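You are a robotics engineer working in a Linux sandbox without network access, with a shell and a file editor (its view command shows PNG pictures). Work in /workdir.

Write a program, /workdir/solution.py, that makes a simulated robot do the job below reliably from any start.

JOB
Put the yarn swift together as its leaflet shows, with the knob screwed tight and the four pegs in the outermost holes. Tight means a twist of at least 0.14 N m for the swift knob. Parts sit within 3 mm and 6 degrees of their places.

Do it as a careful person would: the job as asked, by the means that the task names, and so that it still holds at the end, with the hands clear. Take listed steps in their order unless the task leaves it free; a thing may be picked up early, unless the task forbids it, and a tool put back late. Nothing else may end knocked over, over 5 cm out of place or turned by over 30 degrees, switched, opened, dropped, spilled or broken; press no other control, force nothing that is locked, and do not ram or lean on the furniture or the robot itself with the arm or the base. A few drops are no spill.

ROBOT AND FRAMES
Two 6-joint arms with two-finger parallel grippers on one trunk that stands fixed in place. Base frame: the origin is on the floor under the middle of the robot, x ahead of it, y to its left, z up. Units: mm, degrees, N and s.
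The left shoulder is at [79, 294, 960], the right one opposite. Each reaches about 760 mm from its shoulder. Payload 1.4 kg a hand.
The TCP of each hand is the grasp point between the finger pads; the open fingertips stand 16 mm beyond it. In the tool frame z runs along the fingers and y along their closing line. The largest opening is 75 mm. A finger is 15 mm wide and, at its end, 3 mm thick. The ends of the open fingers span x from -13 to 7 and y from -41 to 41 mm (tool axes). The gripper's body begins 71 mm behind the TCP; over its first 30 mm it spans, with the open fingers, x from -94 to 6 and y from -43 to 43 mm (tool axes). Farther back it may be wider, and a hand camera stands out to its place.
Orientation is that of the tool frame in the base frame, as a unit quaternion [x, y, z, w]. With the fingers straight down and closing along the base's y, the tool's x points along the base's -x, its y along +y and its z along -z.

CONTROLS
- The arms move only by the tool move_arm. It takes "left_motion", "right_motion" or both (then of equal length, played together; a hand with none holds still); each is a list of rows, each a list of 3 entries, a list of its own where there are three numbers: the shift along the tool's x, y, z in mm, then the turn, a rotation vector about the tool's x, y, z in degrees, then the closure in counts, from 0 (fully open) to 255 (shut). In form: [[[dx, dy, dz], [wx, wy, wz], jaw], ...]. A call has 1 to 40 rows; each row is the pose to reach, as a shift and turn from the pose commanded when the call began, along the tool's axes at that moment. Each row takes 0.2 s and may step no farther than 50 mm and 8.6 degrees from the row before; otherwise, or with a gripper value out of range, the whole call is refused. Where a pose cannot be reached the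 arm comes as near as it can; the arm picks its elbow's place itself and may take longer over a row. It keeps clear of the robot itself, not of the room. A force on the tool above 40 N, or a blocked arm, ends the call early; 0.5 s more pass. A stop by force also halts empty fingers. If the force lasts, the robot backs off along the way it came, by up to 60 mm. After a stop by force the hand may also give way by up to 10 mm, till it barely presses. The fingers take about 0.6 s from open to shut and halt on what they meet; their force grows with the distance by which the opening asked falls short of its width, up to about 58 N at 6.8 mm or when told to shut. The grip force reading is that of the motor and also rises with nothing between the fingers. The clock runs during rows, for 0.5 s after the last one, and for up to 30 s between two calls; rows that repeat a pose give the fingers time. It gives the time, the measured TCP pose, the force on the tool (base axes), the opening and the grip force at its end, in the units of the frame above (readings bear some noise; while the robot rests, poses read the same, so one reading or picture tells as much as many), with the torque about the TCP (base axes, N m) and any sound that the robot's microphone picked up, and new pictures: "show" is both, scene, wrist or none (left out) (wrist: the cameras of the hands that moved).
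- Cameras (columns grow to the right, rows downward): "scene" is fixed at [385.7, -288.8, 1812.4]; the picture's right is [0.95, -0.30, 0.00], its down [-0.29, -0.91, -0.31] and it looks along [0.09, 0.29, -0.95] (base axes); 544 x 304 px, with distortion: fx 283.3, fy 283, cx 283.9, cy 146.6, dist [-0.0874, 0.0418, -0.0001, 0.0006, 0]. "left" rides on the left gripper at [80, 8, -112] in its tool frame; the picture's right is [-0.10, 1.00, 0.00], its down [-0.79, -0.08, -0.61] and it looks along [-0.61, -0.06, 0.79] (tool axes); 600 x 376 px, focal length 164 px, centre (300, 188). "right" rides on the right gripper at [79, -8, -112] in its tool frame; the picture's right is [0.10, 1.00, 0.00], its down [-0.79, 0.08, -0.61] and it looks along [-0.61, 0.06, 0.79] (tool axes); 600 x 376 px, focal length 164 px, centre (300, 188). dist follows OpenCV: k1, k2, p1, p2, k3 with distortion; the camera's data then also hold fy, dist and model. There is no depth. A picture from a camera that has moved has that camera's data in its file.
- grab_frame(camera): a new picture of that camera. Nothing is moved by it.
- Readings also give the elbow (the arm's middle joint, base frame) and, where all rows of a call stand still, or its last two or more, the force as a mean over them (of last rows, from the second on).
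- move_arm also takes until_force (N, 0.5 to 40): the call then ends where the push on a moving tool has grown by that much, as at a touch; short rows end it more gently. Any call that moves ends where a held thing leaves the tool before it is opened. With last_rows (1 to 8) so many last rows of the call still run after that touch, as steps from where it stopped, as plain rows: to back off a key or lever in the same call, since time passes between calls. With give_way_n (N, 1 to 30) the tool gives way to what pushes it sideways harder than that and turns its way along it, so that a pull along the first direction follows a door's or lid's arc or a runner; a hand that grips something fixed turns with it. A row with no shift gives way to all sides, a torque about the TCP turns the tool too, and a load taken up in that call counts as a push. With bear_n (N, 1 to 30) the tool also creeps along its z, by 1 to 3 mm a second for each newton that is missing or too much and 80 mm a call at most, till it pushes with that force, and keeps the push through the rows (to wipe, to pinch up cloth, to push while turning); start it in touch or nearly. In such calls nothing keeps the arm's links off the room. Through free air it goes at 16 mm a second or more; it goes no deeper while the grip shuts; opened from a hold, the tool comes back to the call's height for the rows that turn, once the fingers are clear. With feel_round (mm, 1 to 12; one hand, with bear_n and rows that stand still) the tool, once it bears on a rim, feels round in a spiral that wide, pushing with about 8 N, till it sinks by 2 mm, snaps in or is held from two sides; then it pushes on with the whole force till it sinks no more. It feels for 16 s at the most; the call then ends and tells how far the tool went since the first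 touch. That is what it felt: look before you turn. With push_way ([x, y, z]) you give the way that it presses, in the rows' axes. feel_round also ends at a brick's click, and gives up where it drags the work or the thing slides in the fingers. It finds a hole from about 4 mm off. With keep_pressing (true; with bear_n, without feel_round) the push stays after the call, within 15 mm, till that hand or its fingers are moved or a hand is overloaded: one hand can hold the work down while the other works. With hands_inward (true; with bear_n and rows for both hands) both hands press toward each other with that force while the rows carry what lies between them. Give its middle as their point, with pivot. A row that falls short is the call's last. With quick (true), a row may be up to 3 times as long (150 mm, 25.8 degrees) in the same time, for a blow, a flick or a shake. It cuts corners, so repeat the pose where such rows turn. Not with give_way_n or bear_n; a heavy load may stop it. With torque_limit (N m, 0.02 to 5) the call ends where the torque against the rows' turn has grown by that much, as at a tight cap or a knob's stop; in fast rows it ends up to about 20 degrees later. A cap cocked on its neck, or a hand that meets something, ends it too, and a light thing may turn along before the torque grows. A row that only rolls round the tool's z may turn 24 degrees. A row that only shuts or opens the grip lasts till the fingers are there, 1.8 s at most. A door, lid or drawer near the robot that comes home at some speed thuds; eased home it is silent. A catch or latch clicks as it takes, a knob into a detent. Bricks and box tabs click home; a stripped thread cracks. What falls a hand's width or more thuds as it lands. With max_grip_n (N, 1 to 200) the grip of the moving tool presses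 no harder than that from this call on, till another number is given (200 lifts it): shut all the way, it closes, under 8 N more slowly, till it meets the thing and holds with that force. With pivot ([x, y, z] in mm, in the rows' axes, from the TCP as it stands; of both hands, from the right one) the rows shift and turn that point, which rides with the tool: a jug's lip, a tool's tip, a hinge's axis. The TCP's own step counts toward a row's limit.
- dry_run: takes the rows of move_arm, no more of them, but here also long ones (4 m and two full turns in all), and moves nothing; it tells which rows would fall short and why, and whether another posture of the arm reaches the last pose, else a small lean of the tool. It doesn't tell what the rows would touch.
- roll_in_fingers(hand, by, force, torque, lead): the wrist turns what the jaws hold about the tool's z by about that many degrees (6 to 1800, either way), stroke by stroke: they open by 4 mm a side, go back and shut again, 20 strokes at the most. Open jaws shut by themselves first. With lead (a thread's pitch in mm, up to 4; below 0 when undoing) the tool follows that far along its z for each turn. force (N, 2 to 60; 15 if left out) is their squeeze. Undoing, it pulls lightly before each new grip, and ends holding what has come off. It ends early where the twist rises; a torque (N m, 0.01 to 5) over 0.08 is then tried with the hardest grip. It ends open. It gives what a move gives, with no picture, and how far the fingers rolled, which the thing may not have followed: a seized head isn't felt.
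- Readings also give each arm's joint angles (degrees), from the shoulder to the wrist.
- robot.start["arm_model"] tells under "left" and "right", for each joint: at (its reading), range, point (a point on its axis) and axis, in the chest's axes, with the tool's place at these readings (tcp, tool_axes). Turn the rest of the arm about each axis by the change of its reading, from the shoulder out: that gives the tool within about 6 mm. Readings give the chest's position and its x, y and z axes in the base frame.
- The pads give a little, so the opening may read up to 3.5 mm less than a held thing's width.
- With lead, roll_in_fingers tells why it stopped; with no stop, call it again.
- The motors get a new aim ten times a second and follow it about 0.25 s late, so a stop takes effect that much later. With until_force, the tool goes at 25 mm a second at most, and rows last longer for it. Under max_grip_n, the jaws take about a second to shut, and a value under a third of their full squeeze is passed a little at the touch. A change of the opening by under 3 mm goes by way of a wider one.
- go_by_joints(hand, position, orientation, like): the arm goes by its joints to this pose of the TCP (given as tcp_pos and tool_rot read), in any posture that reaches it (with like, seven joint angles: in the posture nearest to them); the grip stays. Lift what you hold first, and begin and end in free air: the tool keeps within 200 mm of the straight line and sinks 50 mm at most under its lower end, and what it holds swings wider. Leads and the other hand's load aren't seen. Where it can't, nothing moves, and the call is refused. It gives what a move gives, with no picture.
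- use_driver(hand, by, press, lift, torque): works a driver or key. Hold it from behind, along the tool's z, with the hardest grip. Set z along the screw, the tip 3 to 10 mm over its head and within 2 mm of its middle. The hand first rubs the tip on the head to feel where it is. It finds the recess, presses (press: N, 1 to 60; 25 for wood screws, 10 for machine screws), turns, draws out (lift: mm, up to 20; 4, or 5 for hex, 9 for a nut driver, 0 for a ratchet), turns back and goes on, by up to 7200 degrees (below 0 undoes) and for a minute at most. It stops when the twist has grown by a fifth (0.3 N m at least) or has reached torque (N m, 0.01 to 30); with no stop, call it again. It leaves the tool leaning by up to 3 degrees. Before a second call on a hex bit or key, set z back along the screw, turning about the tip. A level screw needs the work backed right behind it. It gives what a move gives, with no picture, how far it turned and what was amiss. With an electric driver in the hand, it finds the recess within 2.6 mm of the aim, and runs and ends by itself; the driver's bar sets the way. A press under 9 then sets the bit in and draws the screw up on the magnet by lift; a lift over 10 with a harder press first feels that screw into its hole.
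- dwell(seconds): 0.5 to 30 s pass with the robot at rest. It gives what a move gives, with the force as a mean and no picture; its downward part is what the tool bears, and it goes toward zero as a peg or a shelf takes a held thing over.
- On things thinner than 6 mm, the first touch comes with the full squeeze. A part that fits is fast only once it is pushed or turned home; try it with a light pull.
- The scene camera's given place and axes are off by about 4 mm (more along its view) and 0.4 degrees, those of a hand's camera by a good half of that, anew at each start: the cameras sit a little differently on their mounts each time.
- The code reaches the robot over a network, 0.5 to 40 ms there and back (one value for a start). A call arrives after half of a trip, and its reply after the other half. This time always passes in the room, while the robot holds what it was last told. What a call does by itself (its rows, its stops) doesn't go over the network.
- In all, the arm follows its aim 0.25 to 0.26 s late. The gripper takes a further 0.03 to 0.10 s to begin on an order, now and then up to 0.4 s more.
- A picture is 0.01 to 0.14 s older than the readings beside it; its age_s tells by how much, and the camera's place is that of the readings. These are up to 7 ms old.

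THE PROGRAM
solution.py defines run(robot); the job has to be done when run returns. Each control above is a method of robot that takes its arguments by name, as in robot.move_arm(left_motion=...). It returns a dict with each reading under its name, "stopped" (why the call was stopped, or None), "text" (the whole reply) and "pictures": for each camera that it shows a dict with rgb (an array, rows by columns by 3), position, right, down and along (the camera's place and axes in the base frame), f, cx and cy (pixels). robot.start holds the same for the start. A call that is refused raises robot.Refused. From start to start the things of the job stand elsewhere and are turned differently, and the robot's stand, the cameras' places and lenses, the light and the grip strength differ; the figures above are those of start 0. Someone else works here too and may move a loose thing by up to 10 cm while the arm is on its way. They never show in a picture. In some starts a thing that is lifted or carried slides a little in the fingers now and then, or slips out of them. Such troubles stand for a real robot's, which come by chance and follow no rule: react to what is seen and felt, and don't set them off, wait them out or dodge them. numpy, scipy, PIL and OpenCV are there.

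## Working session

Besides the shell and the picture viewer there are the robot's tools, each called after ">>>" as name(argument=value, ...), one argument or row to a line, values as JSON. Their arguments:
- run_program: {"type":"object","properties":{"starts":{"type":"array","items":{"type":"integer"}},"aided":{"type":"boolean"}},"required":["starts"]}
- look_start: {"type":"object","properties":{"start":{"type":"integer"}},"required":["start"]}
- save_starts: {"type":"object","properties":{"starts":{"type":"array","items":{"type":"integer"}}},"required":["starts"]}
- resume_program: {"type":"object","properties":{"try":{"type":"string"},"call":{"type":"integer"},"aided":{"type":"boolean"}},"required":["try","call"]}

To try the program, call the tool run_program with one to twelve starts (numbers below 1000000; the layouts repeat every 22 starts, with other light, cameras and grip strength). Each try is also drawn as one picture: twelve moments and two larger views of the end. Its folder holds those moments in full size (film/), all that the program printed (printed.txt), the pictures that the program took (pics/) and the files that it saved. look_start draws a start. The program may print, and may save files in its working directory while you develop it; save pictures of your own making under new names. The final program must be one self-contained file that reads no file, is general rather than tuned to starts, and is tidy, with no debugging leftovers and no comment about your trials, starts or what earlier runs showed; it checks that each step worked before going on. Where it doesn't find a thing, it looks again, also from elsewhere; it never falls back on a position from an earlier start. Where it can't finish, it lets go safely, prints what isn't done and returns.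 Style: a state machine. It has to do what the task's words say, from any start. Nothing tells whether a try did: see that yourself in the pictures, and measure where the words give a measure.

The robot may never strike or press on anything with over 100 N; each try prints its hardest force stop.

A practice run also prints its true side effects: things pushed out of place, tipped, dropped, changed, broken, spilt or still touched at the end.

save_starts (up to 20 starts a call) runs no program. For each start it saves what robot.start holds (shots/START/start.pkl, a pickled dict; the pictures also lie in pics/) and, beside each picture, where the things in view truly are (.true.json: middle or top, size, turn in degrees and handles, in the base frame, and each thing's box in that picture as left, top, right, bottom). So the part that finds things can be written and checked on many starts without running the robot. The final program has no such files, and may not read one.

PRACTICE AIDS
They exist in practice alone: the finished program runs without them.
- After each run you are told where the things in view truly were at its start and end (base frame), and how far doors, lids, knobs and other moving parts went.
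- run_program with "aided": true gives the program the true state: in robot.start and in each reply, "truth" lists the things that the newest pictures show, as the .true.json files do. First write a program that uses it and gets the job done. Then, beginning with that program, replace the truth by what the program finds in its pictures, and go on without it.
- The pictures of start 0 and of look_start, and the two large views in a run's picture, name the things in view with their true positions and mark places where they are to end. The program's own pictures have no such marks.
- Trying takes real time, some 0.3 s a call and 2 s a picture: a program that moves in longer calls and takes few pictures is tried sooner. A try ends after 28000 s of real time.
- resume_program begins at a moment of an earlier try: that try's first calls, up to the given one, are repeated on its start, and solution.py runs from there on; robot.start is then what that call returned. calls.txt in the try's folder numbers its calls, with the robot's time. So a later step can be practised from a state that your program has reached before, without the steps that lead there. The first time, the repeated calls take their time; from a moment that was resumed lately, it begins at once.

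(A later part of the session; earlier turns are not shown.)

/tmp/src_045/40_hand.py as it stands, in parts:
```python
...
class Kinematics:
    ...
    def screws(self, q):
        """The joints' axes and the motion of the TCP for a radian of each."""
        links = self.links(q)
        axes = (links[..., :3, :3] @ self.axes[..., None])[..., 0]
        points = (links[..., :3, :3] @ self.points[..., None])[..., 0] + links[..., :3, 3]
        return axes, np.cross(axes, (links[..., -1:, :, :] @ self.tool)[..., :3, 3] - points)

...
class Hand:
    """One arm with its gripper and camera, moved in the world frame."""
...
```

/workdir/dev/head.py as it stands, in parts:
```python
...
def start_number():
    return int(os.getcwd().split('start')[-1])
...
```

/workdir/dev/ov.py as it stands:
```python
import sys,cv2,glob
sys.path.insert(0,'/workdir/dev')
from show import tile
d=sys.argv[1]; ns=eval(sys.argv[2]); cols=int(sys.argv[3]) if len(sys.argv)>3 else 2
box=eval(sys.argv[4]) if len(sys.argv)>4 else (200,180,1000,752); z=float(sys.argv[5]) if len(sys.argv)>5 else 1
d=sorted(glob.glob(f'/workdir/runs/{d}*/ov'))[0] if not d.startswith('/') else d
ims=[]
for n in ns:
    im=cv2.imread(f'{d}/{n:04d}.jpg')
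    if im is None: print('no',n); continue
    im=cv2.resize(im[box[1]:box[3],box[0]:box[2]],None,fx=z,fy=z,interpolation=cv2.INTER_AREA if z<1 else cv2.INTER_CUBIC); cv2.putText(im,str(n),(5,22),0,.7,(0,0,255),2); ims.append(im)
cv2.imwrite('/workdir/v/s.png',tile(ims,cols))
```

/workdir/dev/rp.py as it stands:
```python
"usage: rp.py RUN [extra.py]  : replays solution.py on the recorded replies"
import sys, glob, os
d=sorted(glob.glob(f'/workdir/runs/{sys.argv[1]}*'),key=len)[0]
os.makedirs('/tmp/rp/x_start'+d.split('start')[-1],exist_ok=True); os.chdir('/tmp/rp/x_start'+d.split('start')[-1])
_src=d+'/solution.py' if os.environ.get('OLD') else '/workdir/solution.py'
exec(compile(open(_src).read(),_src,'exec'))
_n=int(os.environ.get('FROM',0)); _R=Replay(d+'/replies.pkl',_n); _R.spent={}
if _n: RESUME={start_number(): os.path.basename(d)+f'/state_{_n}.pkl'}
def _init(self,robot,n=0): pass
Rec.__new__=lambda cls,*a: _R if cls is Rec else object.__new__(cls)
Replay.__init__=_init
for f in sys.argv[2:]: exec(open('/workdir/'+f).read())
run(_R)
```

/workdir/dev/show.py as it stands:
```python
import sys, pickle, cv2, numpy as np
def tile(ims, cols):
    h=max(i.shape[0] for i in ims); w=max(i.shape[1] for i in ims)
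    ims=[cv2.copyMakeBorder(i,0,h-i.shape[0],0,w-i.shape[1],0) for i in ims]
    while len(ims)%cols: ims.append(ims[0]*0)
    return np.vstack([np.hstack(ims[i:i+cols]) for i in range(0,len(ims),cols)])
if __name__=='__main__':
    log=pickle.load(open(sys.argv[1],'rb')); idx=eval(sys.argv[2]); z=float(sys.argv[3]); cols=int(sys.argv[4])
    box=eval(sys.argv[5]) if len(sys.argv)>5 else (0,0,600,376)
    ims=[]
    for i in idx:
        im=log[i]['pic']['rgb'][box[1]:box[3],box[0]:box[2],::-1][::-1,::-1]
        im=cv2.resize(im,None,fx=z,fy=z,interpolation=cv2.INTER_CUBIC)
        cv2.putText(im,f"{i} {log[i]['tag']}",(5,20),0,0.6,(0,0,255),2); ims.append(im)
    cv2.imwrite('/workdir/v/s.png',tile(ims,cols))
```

```bash
cd /workdir && cat > dev/xrows.py <<'EOF'
_f = Hand.follow
ROWS = []
def _follow(self, path, *a, **k):
    q0, lag0, T0 = self.true_q, self.lag, self.T
    fr = sys._getframe(1)
    while fr.f_code.co_name in ('follow', 'trace', 'line', 'grip', 'rise'): fr = fr.f_back
    _f(self, path, *a, **k)
    ROWS.append(dict(n=self.robot.n, side=self.side, fn=fr.f_code.co_name, q0=q0, lag0=lag0, path=path, q=self.true_q, lag=self.lag, load=self.load.kind if self.load else None, J=np.radians(self.kinematics.screws(path[-1])[1]), strain=self.strain))
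Hand.follow = _follow
draw_fit = lambda f: None
import atexit
atexit.register(lambda: pickle.dump(ROWS, open(f'/tmp/rows_{start_number()}.pkl', 'wb')))
EOF
time (printf '%s\n' 18 2 37 36 1 19 5 7 0 9 20 | xargs -P2 -I{} sh -c 'OLD=1 OMP_NUM_THREADS=1 python dev/rp.py 045_start{} dev/xrows.py 2>&1 | tail -1 | cut -c1-100')
```

```text
END [] {'knob': 2} real 99 cpu 80
END [] {'upper': 1, 'washer': 1, 'knob': 2, 'inspection': 1} real 109 cpu 91
END [] {'knob': 1} real 84 cpu 73
END [] {} real 75 cpu 64
END ['peg4', 'inspection'] {'knob': 3, 'peg4': 7} real 54 cpu 52
END ['peg4', 'inspection'] {'foot': 2, 'peg4': 7} real 74 cpu 73
END [] {} real 67 cpu 64
END [] {'foot': 2} real 77 cpu 74
END [] {} real 55 cpu 53
END [] {} real 59 cpu 57
END [] {'inspection': 1} real 73 cpu 72
real	7m18.568s
user	12m27.900s
sys	0m7.939s
```

```bash
cd /workdir && cat > /tmp/bias.py <<'EOF'
import pickle,glob,numpy as np,collections
np.set_printoptions(precision=2,suppress=True,linewidth=200)
R=[pickle.load(open(f,'rb')) for f in sorted(glob.glob('/tmp/rows_*.pkl'))]
FREE=('travel','hover','pick','approach')
def ev(g,forget,clip=.6,show=False,minstep=0):
    E=collections.defaultdict(list)
    for rows in R:
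        b={'left':np.zeros(6),'right':np.zeros(6)}
        for r in rows:
            s=r['side']; step=r['path'][-1]-r['q0']; b[s]=b[s]*np.exp(-np.abs(step).max()/forget)
            e=r['q']-r['path'][-1]+b[s]
            if r['fn'] in ('hover','pick'): E[r['fn']].append(np.r_[e@r['J'],e])
            if r['fn'] in FREE: b[s]=np.clip(b[s]-g*e,-clip,clip)
    return {k:np.r_[np.sqrt((np.array(v)[:,:2]**2).sum(1).mean()),np.percentile(np.hypot(*np.array(v)[:,:2].T),95),np.sqrt((np.array(v)[:,2:]**2).mean(0))] for k,v in E.items()}
for g in (0,.15,.3,.5):
    for f in (30,100,1e9):
        print(g,f,ev(g,f))
        if not g: break
# joint 0 lag vs angle
for rows in R:
    o=''
    for s in ('left','right'):
        A=np.array([(r['q'][0],(r['q']-r['path'][-1])[0]) for r in rows if r['side']==s and r['fn'] in FREE])
        c=np.polyfit(A[:,0]/57,A[:,1],1); o+=f"{s} {c} rms {A[:,1].std():.2f}->{(A[:,1]-np.polyval(c,A[:,0]/57)).std():.2f}  "
    print(o)
EOF
python /tmp/bias.py
```

```text
0 30 {'pick': array([1.6 , 3.05, 2.07, 0.14, 0.31, 0.49, 0.48, 0.18, 0.16]), 'hover': array([5.9 , 3.68, 4.52, 0.17, 0.42, 0.46, 0.82, 0.24, 0.19])}
0.15 30 {'pick': array([1.49, 2.86, 1.94, 0.13, 0.3 , 0.47, 0.45, 0.18, 0.16]), 'hover': array([5.28, 2.95, 3.99, 0.15, 0.38, 0.43, 0.77, 0.23, 0.18])}
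0.15 100 {'pick': array([1.49, 2.89, 1.9 , 0.13, 0.3 , 0.47, 0.44, 0.18, 0.16]), 'hover': array([5.18, 2.95, 3.9 , 0.14, 0.38, 0.43, 0.76, 0.22, 0.17])}
0.15 1000000000.0 {'pick': array([1.58, 3.02, 1.92, 0.14, 0.31, 0.48, 0.44, 0.18, 0.17]), 'hover': array([5.1 , 2.92, 3.88, 0.13, 0.39, 0.44, 0.76, 0.22, 0.17])}
0.3 30 {'pick': array([1.47, 2.73, 1.93, 0.14, 0.29, 0.46, 0.44, 0.18, 0.16]), 'hover': array([5.2 , 2.88, 3.94, 0.15, 0.39, 0.44, 0.77, 0.23, 0.18])}
0.3 100 {'pick': array([1.49, 2.78, 1.93, 0.14, 0.29, 0.46, 0.43, 0.18, 0.17]), 'hover': array([5.1 , 2.87, 3.86, 0.14, 0.38, 0.44, 0.76, 0.23, 0.18])}
0.3 1000000000.0 {'pick': array([1.57, 2.9 , 2.01, 0.14, 0.31, 0.48, 0.43, 0.19, 0.18]), 'hover': array([5.04, 2.95, 3.85, 0.14, 0.39, 0.46, 0.76, 0.22, 0.17])}
0.5 30 {'pick': array([1.53, 2.68, 2.03, 0.14, 0.29, 0.46, 0.44, 0.19, 0.17]), 'hover': array([5.2 , 2.86, 3.97, 0.15, 0.39, 0.46, 0.77, 0.24, 0.18])}
0.5 100 {'pick': array([1.57, 2.76, 2.06, 0.15, 0.3 , 0.47, 0.44, 0.19, 0.18]), 'hover': array([5.11, 2.89, 3.9 , 0.15, 0.39, 0.46, 0.77, 0.24, 0.18])}
0.5 1000000000.0 {'pick': array([1.64, 3.06, 2.15, 0.15, 0.31, 0.48, 0.44, 0.2 , 0.19]), 'hover': array([5.06, 2.93, 3.9 , 0.15, 0.4 , 0.48, 0.77, 0.24, 0.18])}
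left [-0.01 -0.08] rms 0.15->0.15  right [-0.05  0.05] rms 0.13->0.13  
left [ 0.17 -0.09] rms 0.17->0.16  right [0.03 0.01] rms 0.13->0.13  
left [0.04 0.02] rms 0.13->0.13  right [-0.08 -0.19] rms 0.21->0.21  
left [-0.05  0.05] rms 0.12->0.12  right [0.   0.01] rms 0.10->0.10  
left [0.1 0. ] rms 0.20->0.19  right [-0.21  0.14] rms 0.17->0.15  
left [0.07 0.05] rms 0.15->0.15  right [0.05 0.04] rms 0.16->0.16  
left [ 0.06 -0.02] rms 0.11->0.11  right [-0.01  0.06] rms 0.11->0.11  
left [-0.03  0.05] rms 0.12->0.12  right [-0.04  0.02] rms 0.11->0.11  
left [0.11 0.  ] rms 0.11->0.10  right [0.02 0.03] rms 0.10->0.10  
left [0.26 0.06] rms 0.21->0.18  right [0.04 0.01] rms 0.18->0.18  
left [ 0.23 -0.09] rms 0.16->0.14  right [-0.03  0.02] rms 0.11->0.11  
```

```bash
cd /workdir && dev/ex 045_start19 13 60 175; dev/ex 045_start19 108 140 175
```

```text
  13 r overlook  0.93 [ 432. -244.  946.] F[3. 0. 1.] w75.0
  13   find lower True [588. -44. 749.] y-90 t0
  13   find upper True [ 649. -105.  749.] y-90 t0
  13   find rack True [473. 181. 749.] y-90 t0
  13   find base True [ 510. -509.  745.] y-19 t5
  13   find foot True [473. -76. 749.] y-44 t0
  13   find spacer True [ 487. -411.  749.] y-0 t0
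  13   find knob True [ 415. -308.  749.] y-0 t0
  13   find washer True [ 597. -382.  749.] y0 t0
== 13 t29.0 fetch foot
  13   planned foot r c 2.2 off  43 z19 pitch 20 roll  0 seat 0
  15 r pick      0.87 [ 549. -522.  803.] F[-8.  4.  0.] w52.0 foot 0.77/80 [ 509.6 -509.7  754.5] y-19.1 t5.4
  17 r pick      0.88 [ 552. -525.  789.] F[ 2. -1.  1.] w52.0 foot 0.81/80 [ 509.4 -509.5  755. ] y-19.1 t5.7
  19 r pick      0.93 [ 549. -524.  762.] F[-7.  4. -0.] w52.0 foot 0.85/78 [ 508.8 -509.1  756.1] y-19.2 t6.8
  21 r pick      0.92 [ 550. -523.  763.] F[-6.  3.  1.] w52.0 foot 0.87/81 [ 508.7 -509.1  756.2] y-19.2 t6.8
  23 r pick      0.91 [ 551. -524.  764.] F[ 1. -0. -0.] w35.5 foot 0.81/60 [ 510.1 -508.8  756.4] y-18.8 t6.7
== 23 t56.9 insert foot
  26 r hover     0.93 [503. -45. 862.] F[2. 0. 1.] w35.5 foot 0.83/50 [472.6 -75.4 852.9] y45.2 t0.3 miss[ 0.1 -0.2  0.3][ 0.8  0.2 93.9]
  28 r hover     0.93 [503. -44. 852.] F[-1. -2.  0.] w35.5 foot 0.81/51 [472.9 -75.  843. ] y45.2 t0.4 miss[ 0.3 -0.2  0.4][ 0.8  0.7 84. ]
  30 r hover     0.93 [502. -44. 844.] F[-2. -1. -1.] w35.5 foot 0.80/51 [472.1 -74.3 835.3] y44.9 t0.1 miss[ 0.1 -0.   0.1][-0.2  0.6 76.3]
  32 r sink      0.92 [503. -44. 834.] F[0. 0. 1.] w35.5 foot 0.91/50 [472.4 -74.  824.9] y44.9 t0.3 miss[ 0.3 -0.2  0. ][-0.2  1.2 65.9]
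  34 r hover     0.84 [501. -45. 793.] F[-0.  0.  0.] w35.5 foot 0.71/39 [470.6 -75.1 786.3] y44.6 t2.6 miss[-2.6 -0.1 -0.3][-0.7 -1.4 27.3]
  36 r hover     0.85 [501. -44. 786.] F[ 4.  4. -2.] w35.5 foot 0.72/35 [470.6 -74.8 777.3] y44.8 t0.4 miss[-0.4  0.1  0. ][-1.  -1.  18.3]
  38 r sink      0.83 [501. -44. 778.] F[-1. -1.  5.] w35.5 foot 0.67/34 [470.6 -74.7 769.9] y44.9 t0.3 miss[-0.2  0.2  0.1][-1.1 -1.  10.9]
  39   wiggle [-5.1  1.8  3.2] F[ 3.9  2.6 -1.9]
  41 r sink      0.78 [499. -46. 769.] F[-0. -0.  4.] w35.5 foot 0.53/31 [468.4 -76.4 761.7] y44.6 t0.7 miss[-0.7  0.1  0.2][-1.  -1.2  2.7]
  42   wiggle [-1.6  1.   3.1] F[3.3 0.9 0.8]
  44 r sink      0.80 [499. -46. 770.] F[2. 0. 2.] w35.5 foot 0.61/30 [467.2 -76.5 764.6] y44.4 t0.4 miss[-0.3  0.1 -0.1][-0.7 -1.8  5.6]
  46 r hover     0.84 [498. -46. 783.] F[-0. -0. -3.] w35.5 foot 0.71/32 [467.  -77.3 776.8] y44.3 t1.5 miss[-1.5  0.1 -0.1][-0.4 -2.  17.8]
  48 r sink      0.80 [498. -46. 769.] F[-1. -1.  4.] w35.5 foot 0.59/31 [466.8 -76.8 762.9] y44.4 t0.5 miss[0.5 0.  0.1][-0.9 -1.7  3.9]
  49   wiggle [-1.1 -1.2  5.2] F[ 2.3  0.5 -0.5]
  51 r sink      0.83 [501. -47. 770.] F[-2. -1.  3.] w35.5 foot 0.73/29 [469.4 -78.  764.8] y44.1 t0.8 miss[-0.7 -0.2  0.1][ 0.9 -1.9  5.8]
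  52   wiggle [-2.4 -0.5  5.3] F[0.8 0.  0.4]
  54 r sink      0.82 [501. -47. 770.] F[ 1. -1.  3.] w35.5 foot 0.68/28 [469.2 -77.8 764.3] y44.2 t0.6 miss[-0.6 -0.1  0.1][ 0.9 -1.8  5.3]
  56 r hover     0.84 [499. -46. 783.] F[ 1. -1. -2.] w35.5 foot 0.64/34 [467.9 -76.4 777.5] y44.1 t0.3 miss[0.3 0.1 0.1][-1.1 -1.5 18.5]
  58 r sink      0.83 [500. -46. 777.] F[-3. -3.  6.] w35.5 foot 0.57/32 [468.1 -76.3 771.1] y43.8 t1.1 miss[-1.1  0.3 -0. ][-1.1 -1.9 12.1]
  59   wiggle [-5.3 -0.5  6.2] F[ 2.5  0.8 -1.3]
 108 r sink      0.85 [491. -56. 777.] F[ 1. -1.  8.] w35.5 foot 0.69/30 [458.7 -86.  770.1] y42.9 t0.4 miss[ 0.4 -0.2  0.1][ 0.1 -1.2 11.1]
 109   wiggle [-6.6 -0.4  5.2] F[ 3.8  1.9 -1.5]
 111 r sink      0.80 [489. -57. 769.] F[-1. -1.  1.] w35.5 foot 0.59/30 [457.5 -87.2 762.5] y42.8 t0.4 miss[-0.4 -0.2  0.1][-0.3 -1.4  3.5]
 112   wiggle [-2.7 -0.   4. ] F[2.7 2.5 0.5]
 114 r sink      0.83 [489. -58. 769.] F[-1. -0.  4.] w35.5 foot 0.64/28 [457.4 -88.1 763.2] y42.8 t1.0 miss[-1.  0.  0.][ 0.8 -1.5  4.2]
!! 114 foot/insert: the foot does not go down the bolt ['thread']
== 114 t243.6 recover foot
== 116 t246.9 fetch foot
 116   planned foot r c 1.9 off -39 z19 pitch 40 roll  0 seat 0
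 118 r pick      0.81 [ 432. -110.  820.] F[-1.  0.  1.] w51.5 foot 0.77/71 [458.2 -87.7 762. ] y43.2 t1.7
 120 r pick      0.78 [ 430. -114.  797.] F[ 1. -0.  2.] w51.5 foot 0.67/60 [458.3 -87.6 761.8] y43.0 t1.5
 122 r pick      0.72 [ 430. -115.  771.] F[0. 1. 2.] w51.5 foot 0.59/45 [458.4 -87.5 761.7] y43.0 t1.5
 124 r pick      0.69 [ 428. -115.  769.] F[-1. -1.  1.] w51.5 foot 0.61/42 [458.6 -87.4 761.6] y42.9 t1.5
 126 r pick      0.70 [ 429. -115.  769.] F[-2. -0.  1.] w35.5 foot 0.58/42 [459.2 -87.1 761.6] y42.9 t1.5
== 126 t262.0 insert foot
 128 r hover     0.78 [ 428. -115.  791.] F[-0. -0. -3.] w35.5 foot 0.66/35 [458.7 -87.4 781.7] y42.6 t0.6 miss[-0.6  0.   0. ][ 0.5 -0.4 22.7]
 130 r hover     0.79 [ 429. -115.  790.] F[ 0. -1.  0.] w35.5 foot 0.64/37 [459.6 -87.  783.5] y42.6 t1.8 miss[ 1.8 -0.3  0. ][ 0.9  0.9 24.5]
 132 r hover     0.75 [ 428. -115.  782.] F[-2. -1. -0.] w35.5 foot 0.67/37 [458.1 -87.3 773.6] y42.6 t0.7 miss[-0.6  0.2  0.1][ 0.1 -0.7 14.6]
 134 r sink      0.73 [ 432. -113.  779.] F[-4. -4. 10.] w35.5 foot 0.57/40 [463.1 -85.  770.7] y42.0 t1.1 miss[ 0.8 -0.7 -2. ][ 1.2  1.1 11.7]
 135   wiggle [-8.1  0.5  3.1] F[ 2.3  1.4 -2.2]
 137 r sink      0.68 [ 428. -116.  769.] F[-2. -2.  6.] w35.5 foot 0.66/44 [458.3 -86.9 760.4] y43.9 t0.8 miss[0.7 0.4 0.2][-0.8 -2.   1.4]
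== 138 t283.0 verify foot
 139 r verify    0.71 [ 434. -112.  772.] F[-0. -1.  2.] w47.5 foot 0.62/49 [459.4 -86.9 759.2] y43.6 t0.5
== 140 t285.2 fetch spacer
 140   planned spacer r c 0.2 off  -3 z19 pitch 24 roll  0 seat 6
```

```bash
cd /workdir && python dev/ov.py 045_start19 "[23,30,36,38,44,72]" 3 "(200,200,1000,752)" .75
```

```text
no 72[ WARN:0@0.095] global loadsave.cpp:275 findDecoder imread_('/workdir/runs/045_start19/ov/0072.jpg'): can't open/read file: check file path/integrity
```

View /workdir/v/s.png

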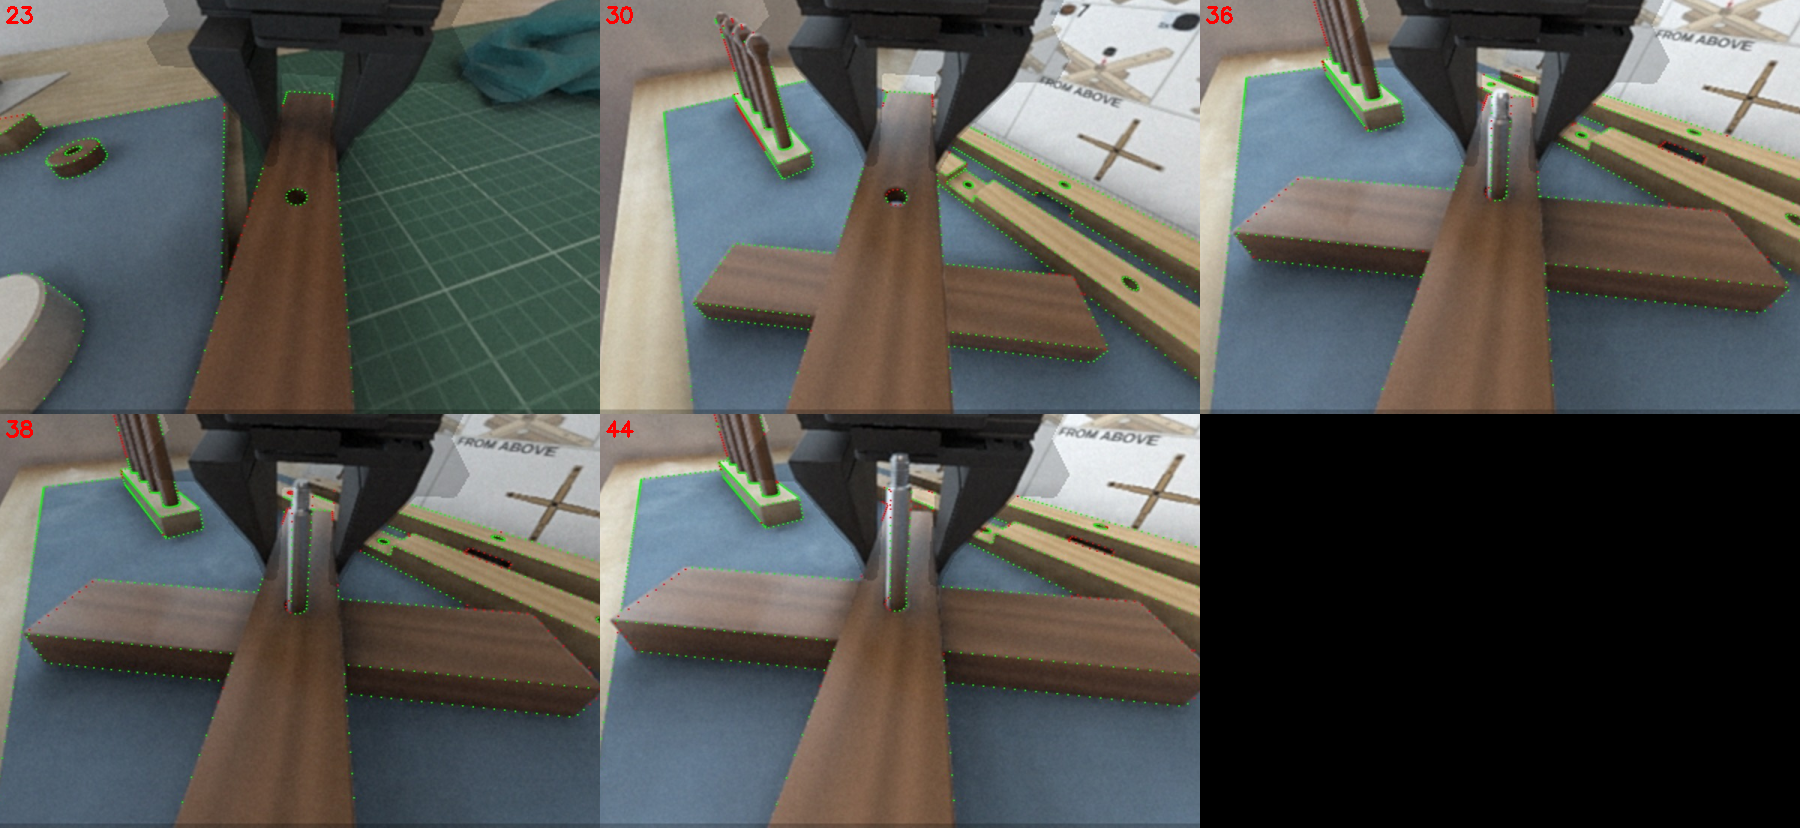

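```bash
cd /workdir && python dev/ov.py 045_start19 "[38,41,44,114,124,139]" 3 "(400,300,800,650)" 1.5
```

```text
(no output)
```

View /workdir/v/s.png

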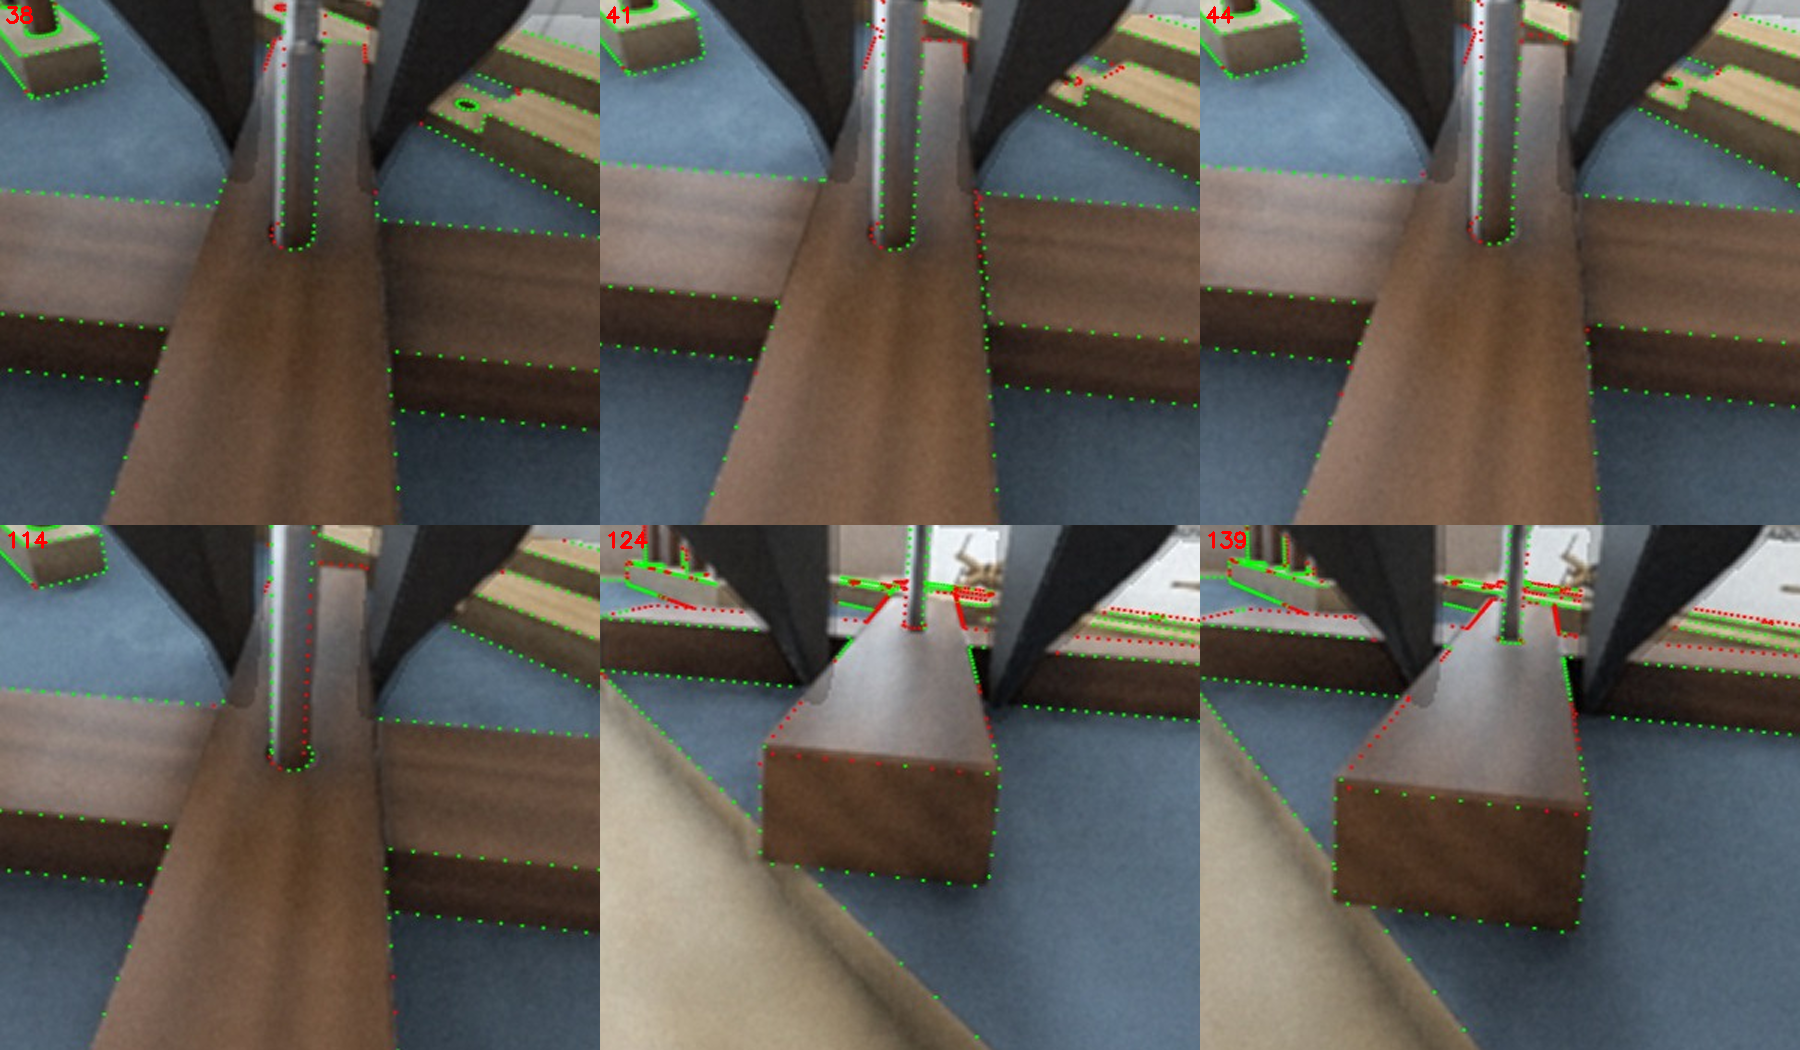

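```bash
cd /workdir && dev/ex 045_start1 166 191 150; echo; dev/ex 045_start18 158 188 150; echo; dev/lg 045_start37 | grep -A5 -m1 "fetch knob" | cut -c1-200; grep -n -B8 '^!!' runs/045_start37/log.txt | cut -c1-170
```

```text
== 166 t275.9 fetch knob
 166   planned knob r c 0.3 off  -3 z19 pitch 24 roll  0 seat 6
 168 r pick      0.78 [ 530. -478.  817.] F[-0.  1.  1.] w46.1 knob 0.00/31 [ 532.  -478.4  759. ] y-0.0 t0.0
 169 r pick      0.94 [ 530. -478.  817.] F[-0.  1.  1.] w46.1 knob 0.68/20 [ 594.9 -490.7  767. ] y0.1 t6.7
!! 169 knob/fetch: the knob lies elsewhere ['pick']
== 169 t281.7 recover knob
== 169 t281.7 fetch knob
 169   planned knob r c 1.0 off  -4 z19 pitch 30 roll  0 seat 7
 171 r pick      0.64 [ 592. -493.  826.] F[-6.  2.  0.] w46.1 knob 0.04/30 [ 594.6 -490.6  767.2] y0.1 t6.9
 172 r pick      0.92 [ 592. -493.  826.] F[-6.  2.  0.] w46.1 knob 0.74/23 [ 622.3 -496.5  764. ] y0.1 t6.8
!! 172 knob/fetch: the knob lies elsewhere ['pick']
== 172 t285.4 recover knob
== 172 t285.4 fetch knob
 172   planned knob r c 1.7 off  -4 z19 pitch 36 roll  0 seat 9
 174 r pick      0.92 [ 618. -495.  822.] F[-5.  1.  1.] w46.1 knob 0.80/27 [ 625.2 -497.3  761.2] y-0.1 t4.2
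 176 r pick      0.94 [ 622. -492.  792.] F[ 5. -2. -0.] w46.1 knob 0.82/31 [ 625.5 -497.6  760.6] y-0.2 t3.0
 178 r pick      0.71 [ 626. -496.  779.] F[ 1. -0.  1.] w46.1 knob 0.94/32 [ 625.9 -498.   760.1] y-0.3 t2.1
!! 178 knob/fetch: the knob lies elsewhere ['pick']
== 178 t291.9 recover knob
== 180 t295.3 fetch knob
 180   planned knob r c 1.1 off  -5 z19 pitch 36 roll  0 seat 7
 182 r pick      0.90 [ 622. -496.  819.] F[-1.  1.  1.] w46.1 knob 0.93/30 [ 626.1 -498.1  759.9] y-0.3 t2.2
 184 r pick      0.97 [ 622. -499.  797.] F[-1.  1.  1.] w46.1 knob 0.94/32 [ 626.2 -498.1  759.8] y-0.3 t2.1
 186 r pick      0.98 [ 622. -500.  773.] F[-0.  0.  2.] w46.1 knob 0.96/32 [ 626.2 -498.2  759.8] y-0.3 t2.0
 188 r pick      0.98 [ 623. -500.  767.] F[ 4. -2.  3.] w46.1 knob 0.94/32 [ 626.1 -498.1  759.8] y-0.3 t1.9
 191 r pick      0.97 [ 621. -500.  768.] F[ 4. -2. -1.] w30.2 knob 0.89/18 [ 625.3 -499.2  759.8] y-0.3 t2.0
== 191 t306.3 insert knob

== 158 t270.3 fetch washer
 158   planned washer r c 0.6 off  -2 z19 pitch 30 roll  0 seat10
 161 r pick      0.83 [ 481. -334.  804.] F[-1.  0.  1.] w43.4 washer 0.52/30 [ 481.8 -327.5  751.7] y0.6 t28.9
 163 r pick      0.76 [ 481. -331.  779.] F[-1.  0.  2.] w43.4 washer 0.40/32 [ 481.9 -327.4  751.8] y0.6 t28.9
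 165 r pick      0.74 [ 482. -331.  764.] F[-1.  1.  2.] w43.4 washer 0.37/36 [ 481.9 -327.3  751.7] y0.7 t29.2
 166 r pick      0.71 [ 482. -331.  764.] F[-1.  1.  2.] w43.4 washer 0.33/36 [ 481.9 -327.2  751.7] y0.8 t29.4
!! 166 washer/fetch: the washer is not where it was ['pick', 'sight']
== 166 t285.0 recover washer
 170 r overlook  0.93 [ 415. -238.  968.] F[-1. -0. -2.] w74.9
 172 r overlook  0.96 [ 434. -139.  946.] F[4. 1. 1.] w74.9
 174 r overlook  0.92 [ 414. -237.  969.] F[-3. -1. -1.] w74.9
 176 r overlook  0.96 [ 434. -141.  944.] F[4. 1. 1.] w74.9
 177   find washer True [ 481. -325.  748.] y0 t30
== 177 t302.4 fetch washer
 177   planned washer r c 0.6 off  -3 z19 pitch 30 roll  0 seat 9
 179 r pick      0.92 [ 480. -335.  804.] F[-1.  1.  0.] w42.9 washer 0.75/29 [ 481.4 -327.6  752.4] y-0.3 t41.9
 181 r pick      0.89 [ 476. -336.  778.] F[-2.  1.  1.] w42.9 washer 0.78/32 [ 482.  -327.9  751.5] y-0.6 t42.8
 183 r pick      0.91 [ 477. -337.  766.] F[-2.  0.  4.] w42.9 washer 0.78/33 [ 481.9 -327.9  751.8] y-0.7 t43.2
 185 r pick      0.87 [ 477. -337.  766.] F[-3. -1.  4.] w42.9 washer 0.75/33 [ 482.  -327.9  751.5] y-0.8 t43.2
 188 r pick      0.89 [ 478. -336.  764.] F[-1. -2.  4.] w26.8 washer 0.79/23 [ 481.1 -328.3  751. ] y-0.9 t43.2
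== 188 t317.3 insert washer

188 t316.9 fetch knob: (rc1.8off-5z19pitch42roll0sea) pick5 >198 hover4 height6 hover4 height3
!! 233 knob/insert: the right arm cannot reach that far ['catch_thread', 'line'] 
233 t389.9 recover knob:  >233 hover3 height6 hover5 height6 hover3 height3
291 t499.0 screw_down tightening: 20 strokes
424 t775.6 fetch peg1: (lc0.2off-0z90pitch35roll0sea) pick5 >434 hover2 measure2
447 t810.1 fetch peg2: (lc0.3off-0z90pitch35roll0sea) pick5 >457 hover5 measure2
151- 219 r height    0.92 [521.  -6. 857.] F[ 1.  0. -1.] w30.6 knob 0.90/16 [526.8  -7.1 849.4] y2.6 t1.3 miss[  1.2   0.6 -41.2][ 4.7  7.5 18.4]
152- 221 r hover     0.91 [521.  -6. 859.] F[-0. -1. -2.] w30.6 knob 0.91/16 [526.3  -7.5 851.3] y2.5 t1.0 miss[  1.    0.4 -41.2][ 4.6  6.9 20.3]
153- 223 r hover     0.89 [512. -12. 856.] F[ 2.  2. -1.] w30.6 knob 0.85/16 [517.2  -8.6 848.5] y50.9 t0.3 miss[ 0.2 -0.2  7.4][-1.3  0.  17.5]
154- 225 r hover     0.88 [512. -15. 853.] F[-4. -2. -0.] w30.6 knob 0.88/15 [516.9 -11.2 845.8] y51.0 t0.4 miss[-0.4  0.1  7.7][ 0.3 -1.9 14.8]
155- 227 r hover     0.88 [513. -14. 852.] F[-2. -1. -0.] w30.6 knob 0.89/15 [517.8 -10.7 844.6] y51.1 t0.3 miss[-0.2  0.2  7.7][ 0.4 -0.9 13.6]
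156- 229 r height    0.85 [514. -13. 846.] F[-1.  1.  5.] w30.6 knob 0.87/15 [518.8  -9.9 838.5] y51.7 t1.2 miss[ 1.2 -0.3  8. ][0.1 0.7 7.5]
157- 231 r height    0.86 [512.  -7. 846.] F[-7. -6.  4.] w30.6 knob 0.71/15 [517.3 -10.1 838.6] y-18.2 t0.4 miss[  0.2  -0.4 -62.2][ 0.1 -0.6  7.6]
158- 233 r height    0.86 [513.  -8. 846.] F[-1. -0. -4.] w30.6 knob 0.71/15 [517.7 -10.8 838.5] y-18.4 t0.3 miss[  0.2  -0.3 -62.5][ 0.3 -0.5  7.5]
159:!! 233 knob/insert: the right arm cannot reach that far ['catch_thread', 'line']
```

```bash
cd /workdir && python dev/ov.py 045_start1 "[169,172,176,178,184,191]" 3 "(300,250,900,752)" 1
```

```text
(no output)
```

View /workdir/v/s.png

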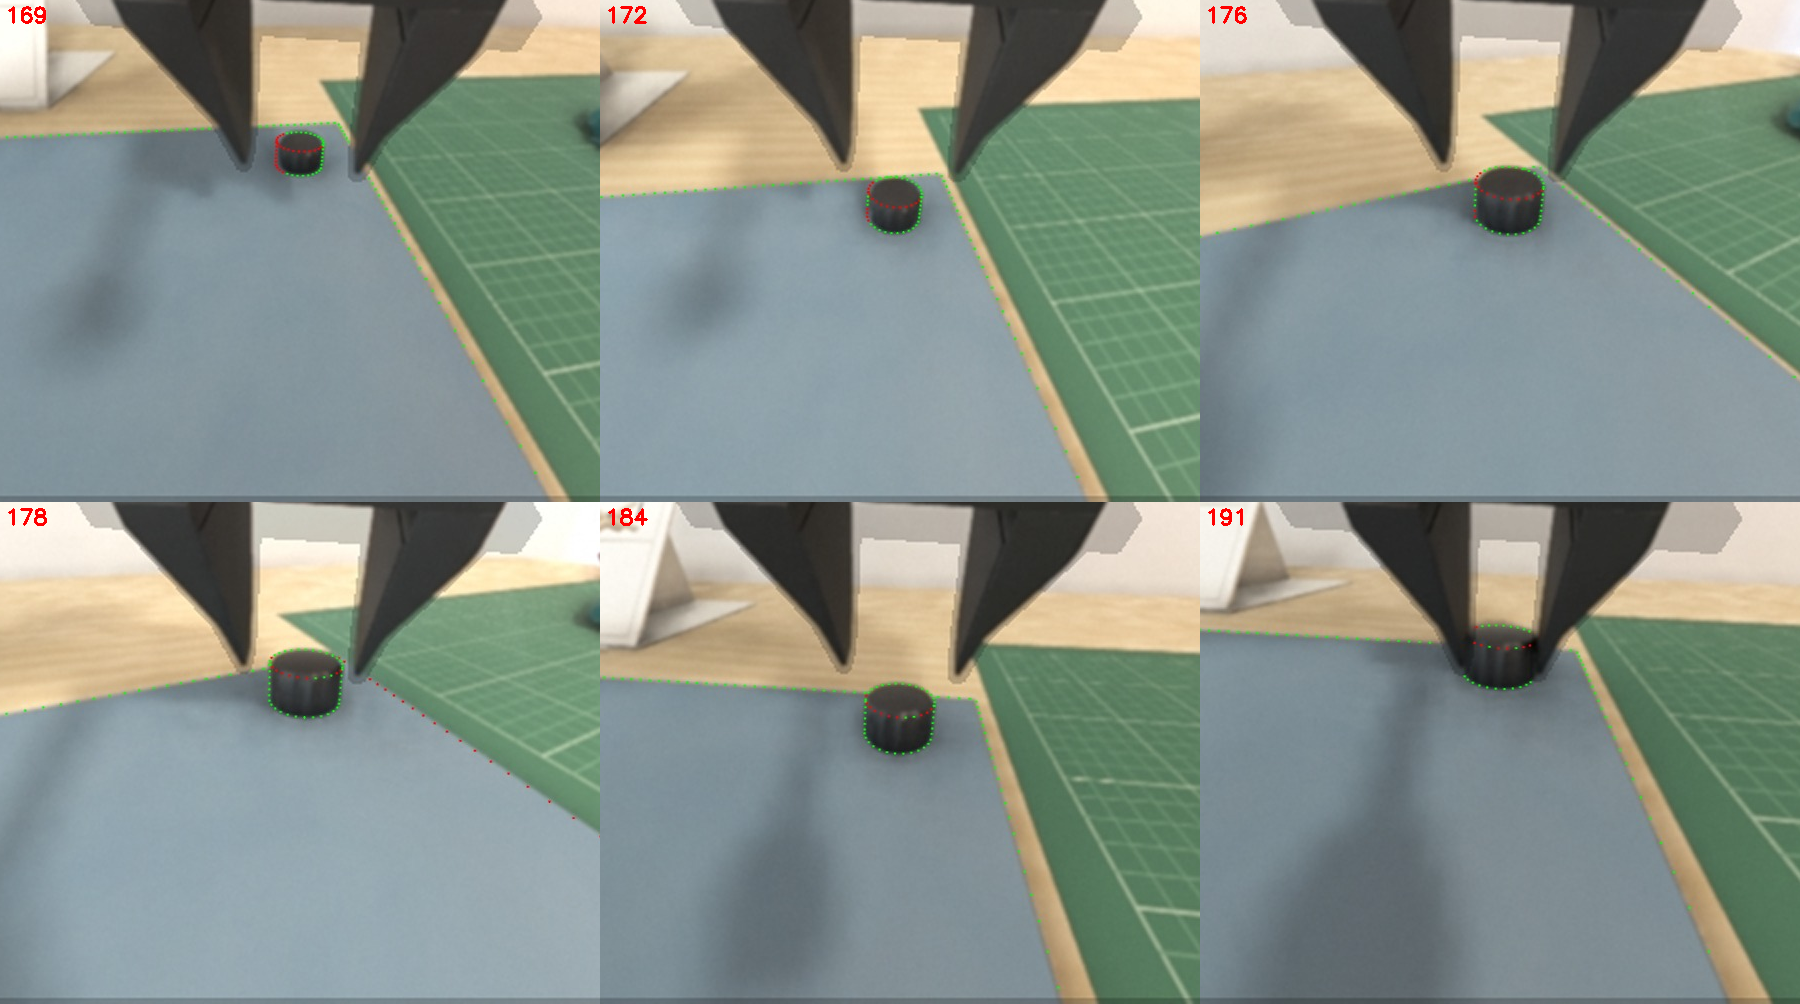

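```bash
cd /workdir && dev/ex 045_start18 604 640 150; grep -B22 -A14 '^!!' runs/045_start20/log.txt | cut -c1-150
```

```text
 605 l measure   0.87 [661. 130. 880.] F[ 1. -0.  1.] w13.3 upper 0.69/81 [470.   75.6 800.7] y15.6 t0.8 miss[ 0.5 -0.4 -0.3][-0.1  0.3  1.7]
== 606 t1069.8 verify peg4
 607 l verify    0.85 [661. 129. 878.] F[1. 0. 1.] w25.2 peg 0.94/43 [665.9 121.  857.2] y-152.7 t2.3
== 608 t1072.0 inspect inspection
 610 l turn_arms 0.85 [484.   1. 855.] F[ 3. -0.  1.] w45.2 lower 0.98/52 [469.6  75.7 800.3] y-84.9 t0.4
 612 l turn_arms 0.84 [476.   2. 832.] F[1. 1. 2.] w45.2 lower 1.00/32 [469.5  76.  800.3] y-80.0 t0.3
 618 l turn_arms 0.81 [517.  25. 845.] F[-0.  1. -1.] w41.1 lower 0.99/50 [470.1  75.9 800.3] y-47.0 t0.4
 618   turn_arms 32 skew 0.9
 620 l overlook  0.84 [413. 344. 971.] F[3. 0. 1.] w74.9
 622 l overlook  0.87 [432. 244. 947.] F[2. 0. 1.] w74.9
 625 r overlook  0.86 [ 415. -239.  969.] F[-4. -1. -1.] w74.9
 627 r overlook  0.89 [ 434. -139.  944.] F[ 3.  1. -0.] w74.9
!! 627 inspection/inspect: the peg4 does not show in its place []
== 627 t1108.0 recover inspection
== 627 t1108.0 inspect inspection
 630 l overlook  0.90 [413. 344. 969.] F[-4. -1. -2.] w74.9
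 632 l overlook  0.90 [432. 245. 947.] F[ 4. -0.  1.] w74.9
 635 r overlook  0.89 [ 414. -238.  969.] F[-4. -2. -1.] w74.9
 637 r overlook  0.89 [ 433. -138.  944.] F[3. 1. 2.] w74.9
== 637 t1128.2 withdraw inspection
 427 l hover     0.96 [662. -39. 922.] F[ 1. -2.  1.] w14.6 peg 1.00/48 [662.8 -39.5 896.2] y-169.8 t1.0 miss[-0.6 -0.9 -1. ][ 3.7  4.2 39.3]
 429 l hover     0.93 [661. -36. 903.] F[ 5. -3. -0.] w14.6 peg 1.00/48 [662.4 -37.2 877.1] y-169.3 t0.6 miss[-0.6 -0.4 -0.5][ 3.5  2.5 20.2]
 431 l hover     0.93 [663. -34. 902.] F[ 6. -3. -0.] w14.6 peg 1.00/47 [664.2 -35.2 876.5] y-168.8 t0.4 miss[-0.2 -0.4 -0. ][ 1.7  0.6 19.5]
 433 l hover     0.92 [662. -34. 902.] F[ 6. -4. -0.] w14.6 peg 1.00/47 [663.4 -34.5 876. ] y-168.7 t0.4 miss[-0.3 -0.4  0. ][ 2.4  0.2 19.1]
 435 l hover     0.93 [664. -33. 900.] F[ 5. -4.  0.] w14.6 peg 0.94/47 [665.1 -33.9 874.2] y-168.6 t0.1 miss[-0.  -0.2  0.3][ 0.7 -0.6 17.3]
 438 l measure   0.90 [664. -33. 887.] F[ 6. -3. -1.] w14.6 upper 0.80/73 [466.7 -21.5 800.5] y176.4 t0.2 miss[-0.5 -0.8 -0.1][ 1.6 -1.1  3.9]
 440 l measure   0.90 [665. -32. 885.] F[ 5. -2. -0.] w14.6 upper 0.80/79 [466.3 -21.4 800.5] y176.5 t0.2 miss[-0.3 -0.2 -0.2][ 0.2 -0.6  1.7]
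== 441 t802.3 verify peg4
 442 l verify    0.85 [665. -33. 885.] F[ 6. -2. -0.] w25.7 peg 0.87/66 [665.9 -33.4 856.8] y-168.6 t0.1
== 443 t804.4 inspect inspection
 446 r turn_arms 0.72 [472.  54. 854.] F[-0. -0.  1.] w45.6 lower 0.91/33 [466.4 -21.2 800.3] y-94.1 t0.2
 448 r turn_arms 0.71 [471.  52. 832.] F[0. 1. 0.] w45.6 lower 0.75/15 [466.2 -21.4 800.3] y-93.9 t0.3
 454 r turn_arms 0.81 [518.  25. 844.] F[ 2.  1. -2.] w41.7 lower 0.54/26 [466.7 -21.8 800.3] y-135.8 t0.3
 454   turn_arms -44 skew -2.4
 456 r turn_arms 0.88 [392.  57. 854.] F[-1. -1.  1.] w45.6 lower 0.57/38 [466.9 -21.8 800.3] y-135.7 t0.3
 458 r turn_arms 0.85 [392.  57. 832.] F[-1. -1.  1.] w45.6 lower 0.64/36 [467.  -21.7 800.3] y-135.8 t0.3
 464 r turn_arms 0.81 [395.  57. 846.] F[ 1.  1. -2.] w41.7 lower 0.46/53 [466.7 -22.3 800.3] y-139.5 t0.3
 464   turn_arms -2 skew 1.9
 468 l overlook  0.89 [413. 278. 969.] F[-3.  0. -0.] w75.0
 470 l overlook  0.89 [432. 180. 948.] F[ 4. -1.  1.] w75.0
 473 r overlook  0.84 [ 413. -302.  969.] F[-0. -1. -1.] w74.6
 475 r overlook  0.85 [ 432. -203.  947.] F[3. 1. 1.] w74.6
!! 475 inspection/inspect: the peg2 does not show in its place []
== 475 t875.4 recover inspection
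== 475 t875.4 inspect inspection
 477 r turn_arms 0.86 [526.  18. 852.] F[-3. -2.  1.] w45.6 lower 0.79/32 [467.1 -22.3 800.3] y-146.0 t0.1
 479 r turn_arms 0.82 [527.  19. 831.] F[-0.  0.  1.] w45.6 lower 0.32/17 [467.2 -22.4 800.3] y-145.9 t0.2
 485 r turn_arms 0.87 [520.  26. 844.] F[ 2.  1. -1.] w41.7 lower 0.81/28 [466.9 -22.7 800.3] y-138.6 t0.3
 485   turn_arms 8 skew 1.4
 488 l overlook  0.92 [411. 279. 970.] F[-5.  2. -1.] w75.0
 490 l overlook  0.90 [432. 179. 947.] F[ 3. -0.  1.] w75.0
 493 r overlook  0.84 [ 413. -303.  969.] F[-3. -1. -1.] w74.6
 495 r overlook  0.85 [ 432. -202.  948.] F[3. 0. 0.] w74.6
== 495 t912.6 withdraw inspection
END [] {'inspection': 1} real 1962 cpu 87
```

```bash
cd /workdir && python dev/ov.py 045_start18 "[620,622,625,627]" 2 "(0,0,1200,752)" .75
```

```text
(no output)
```

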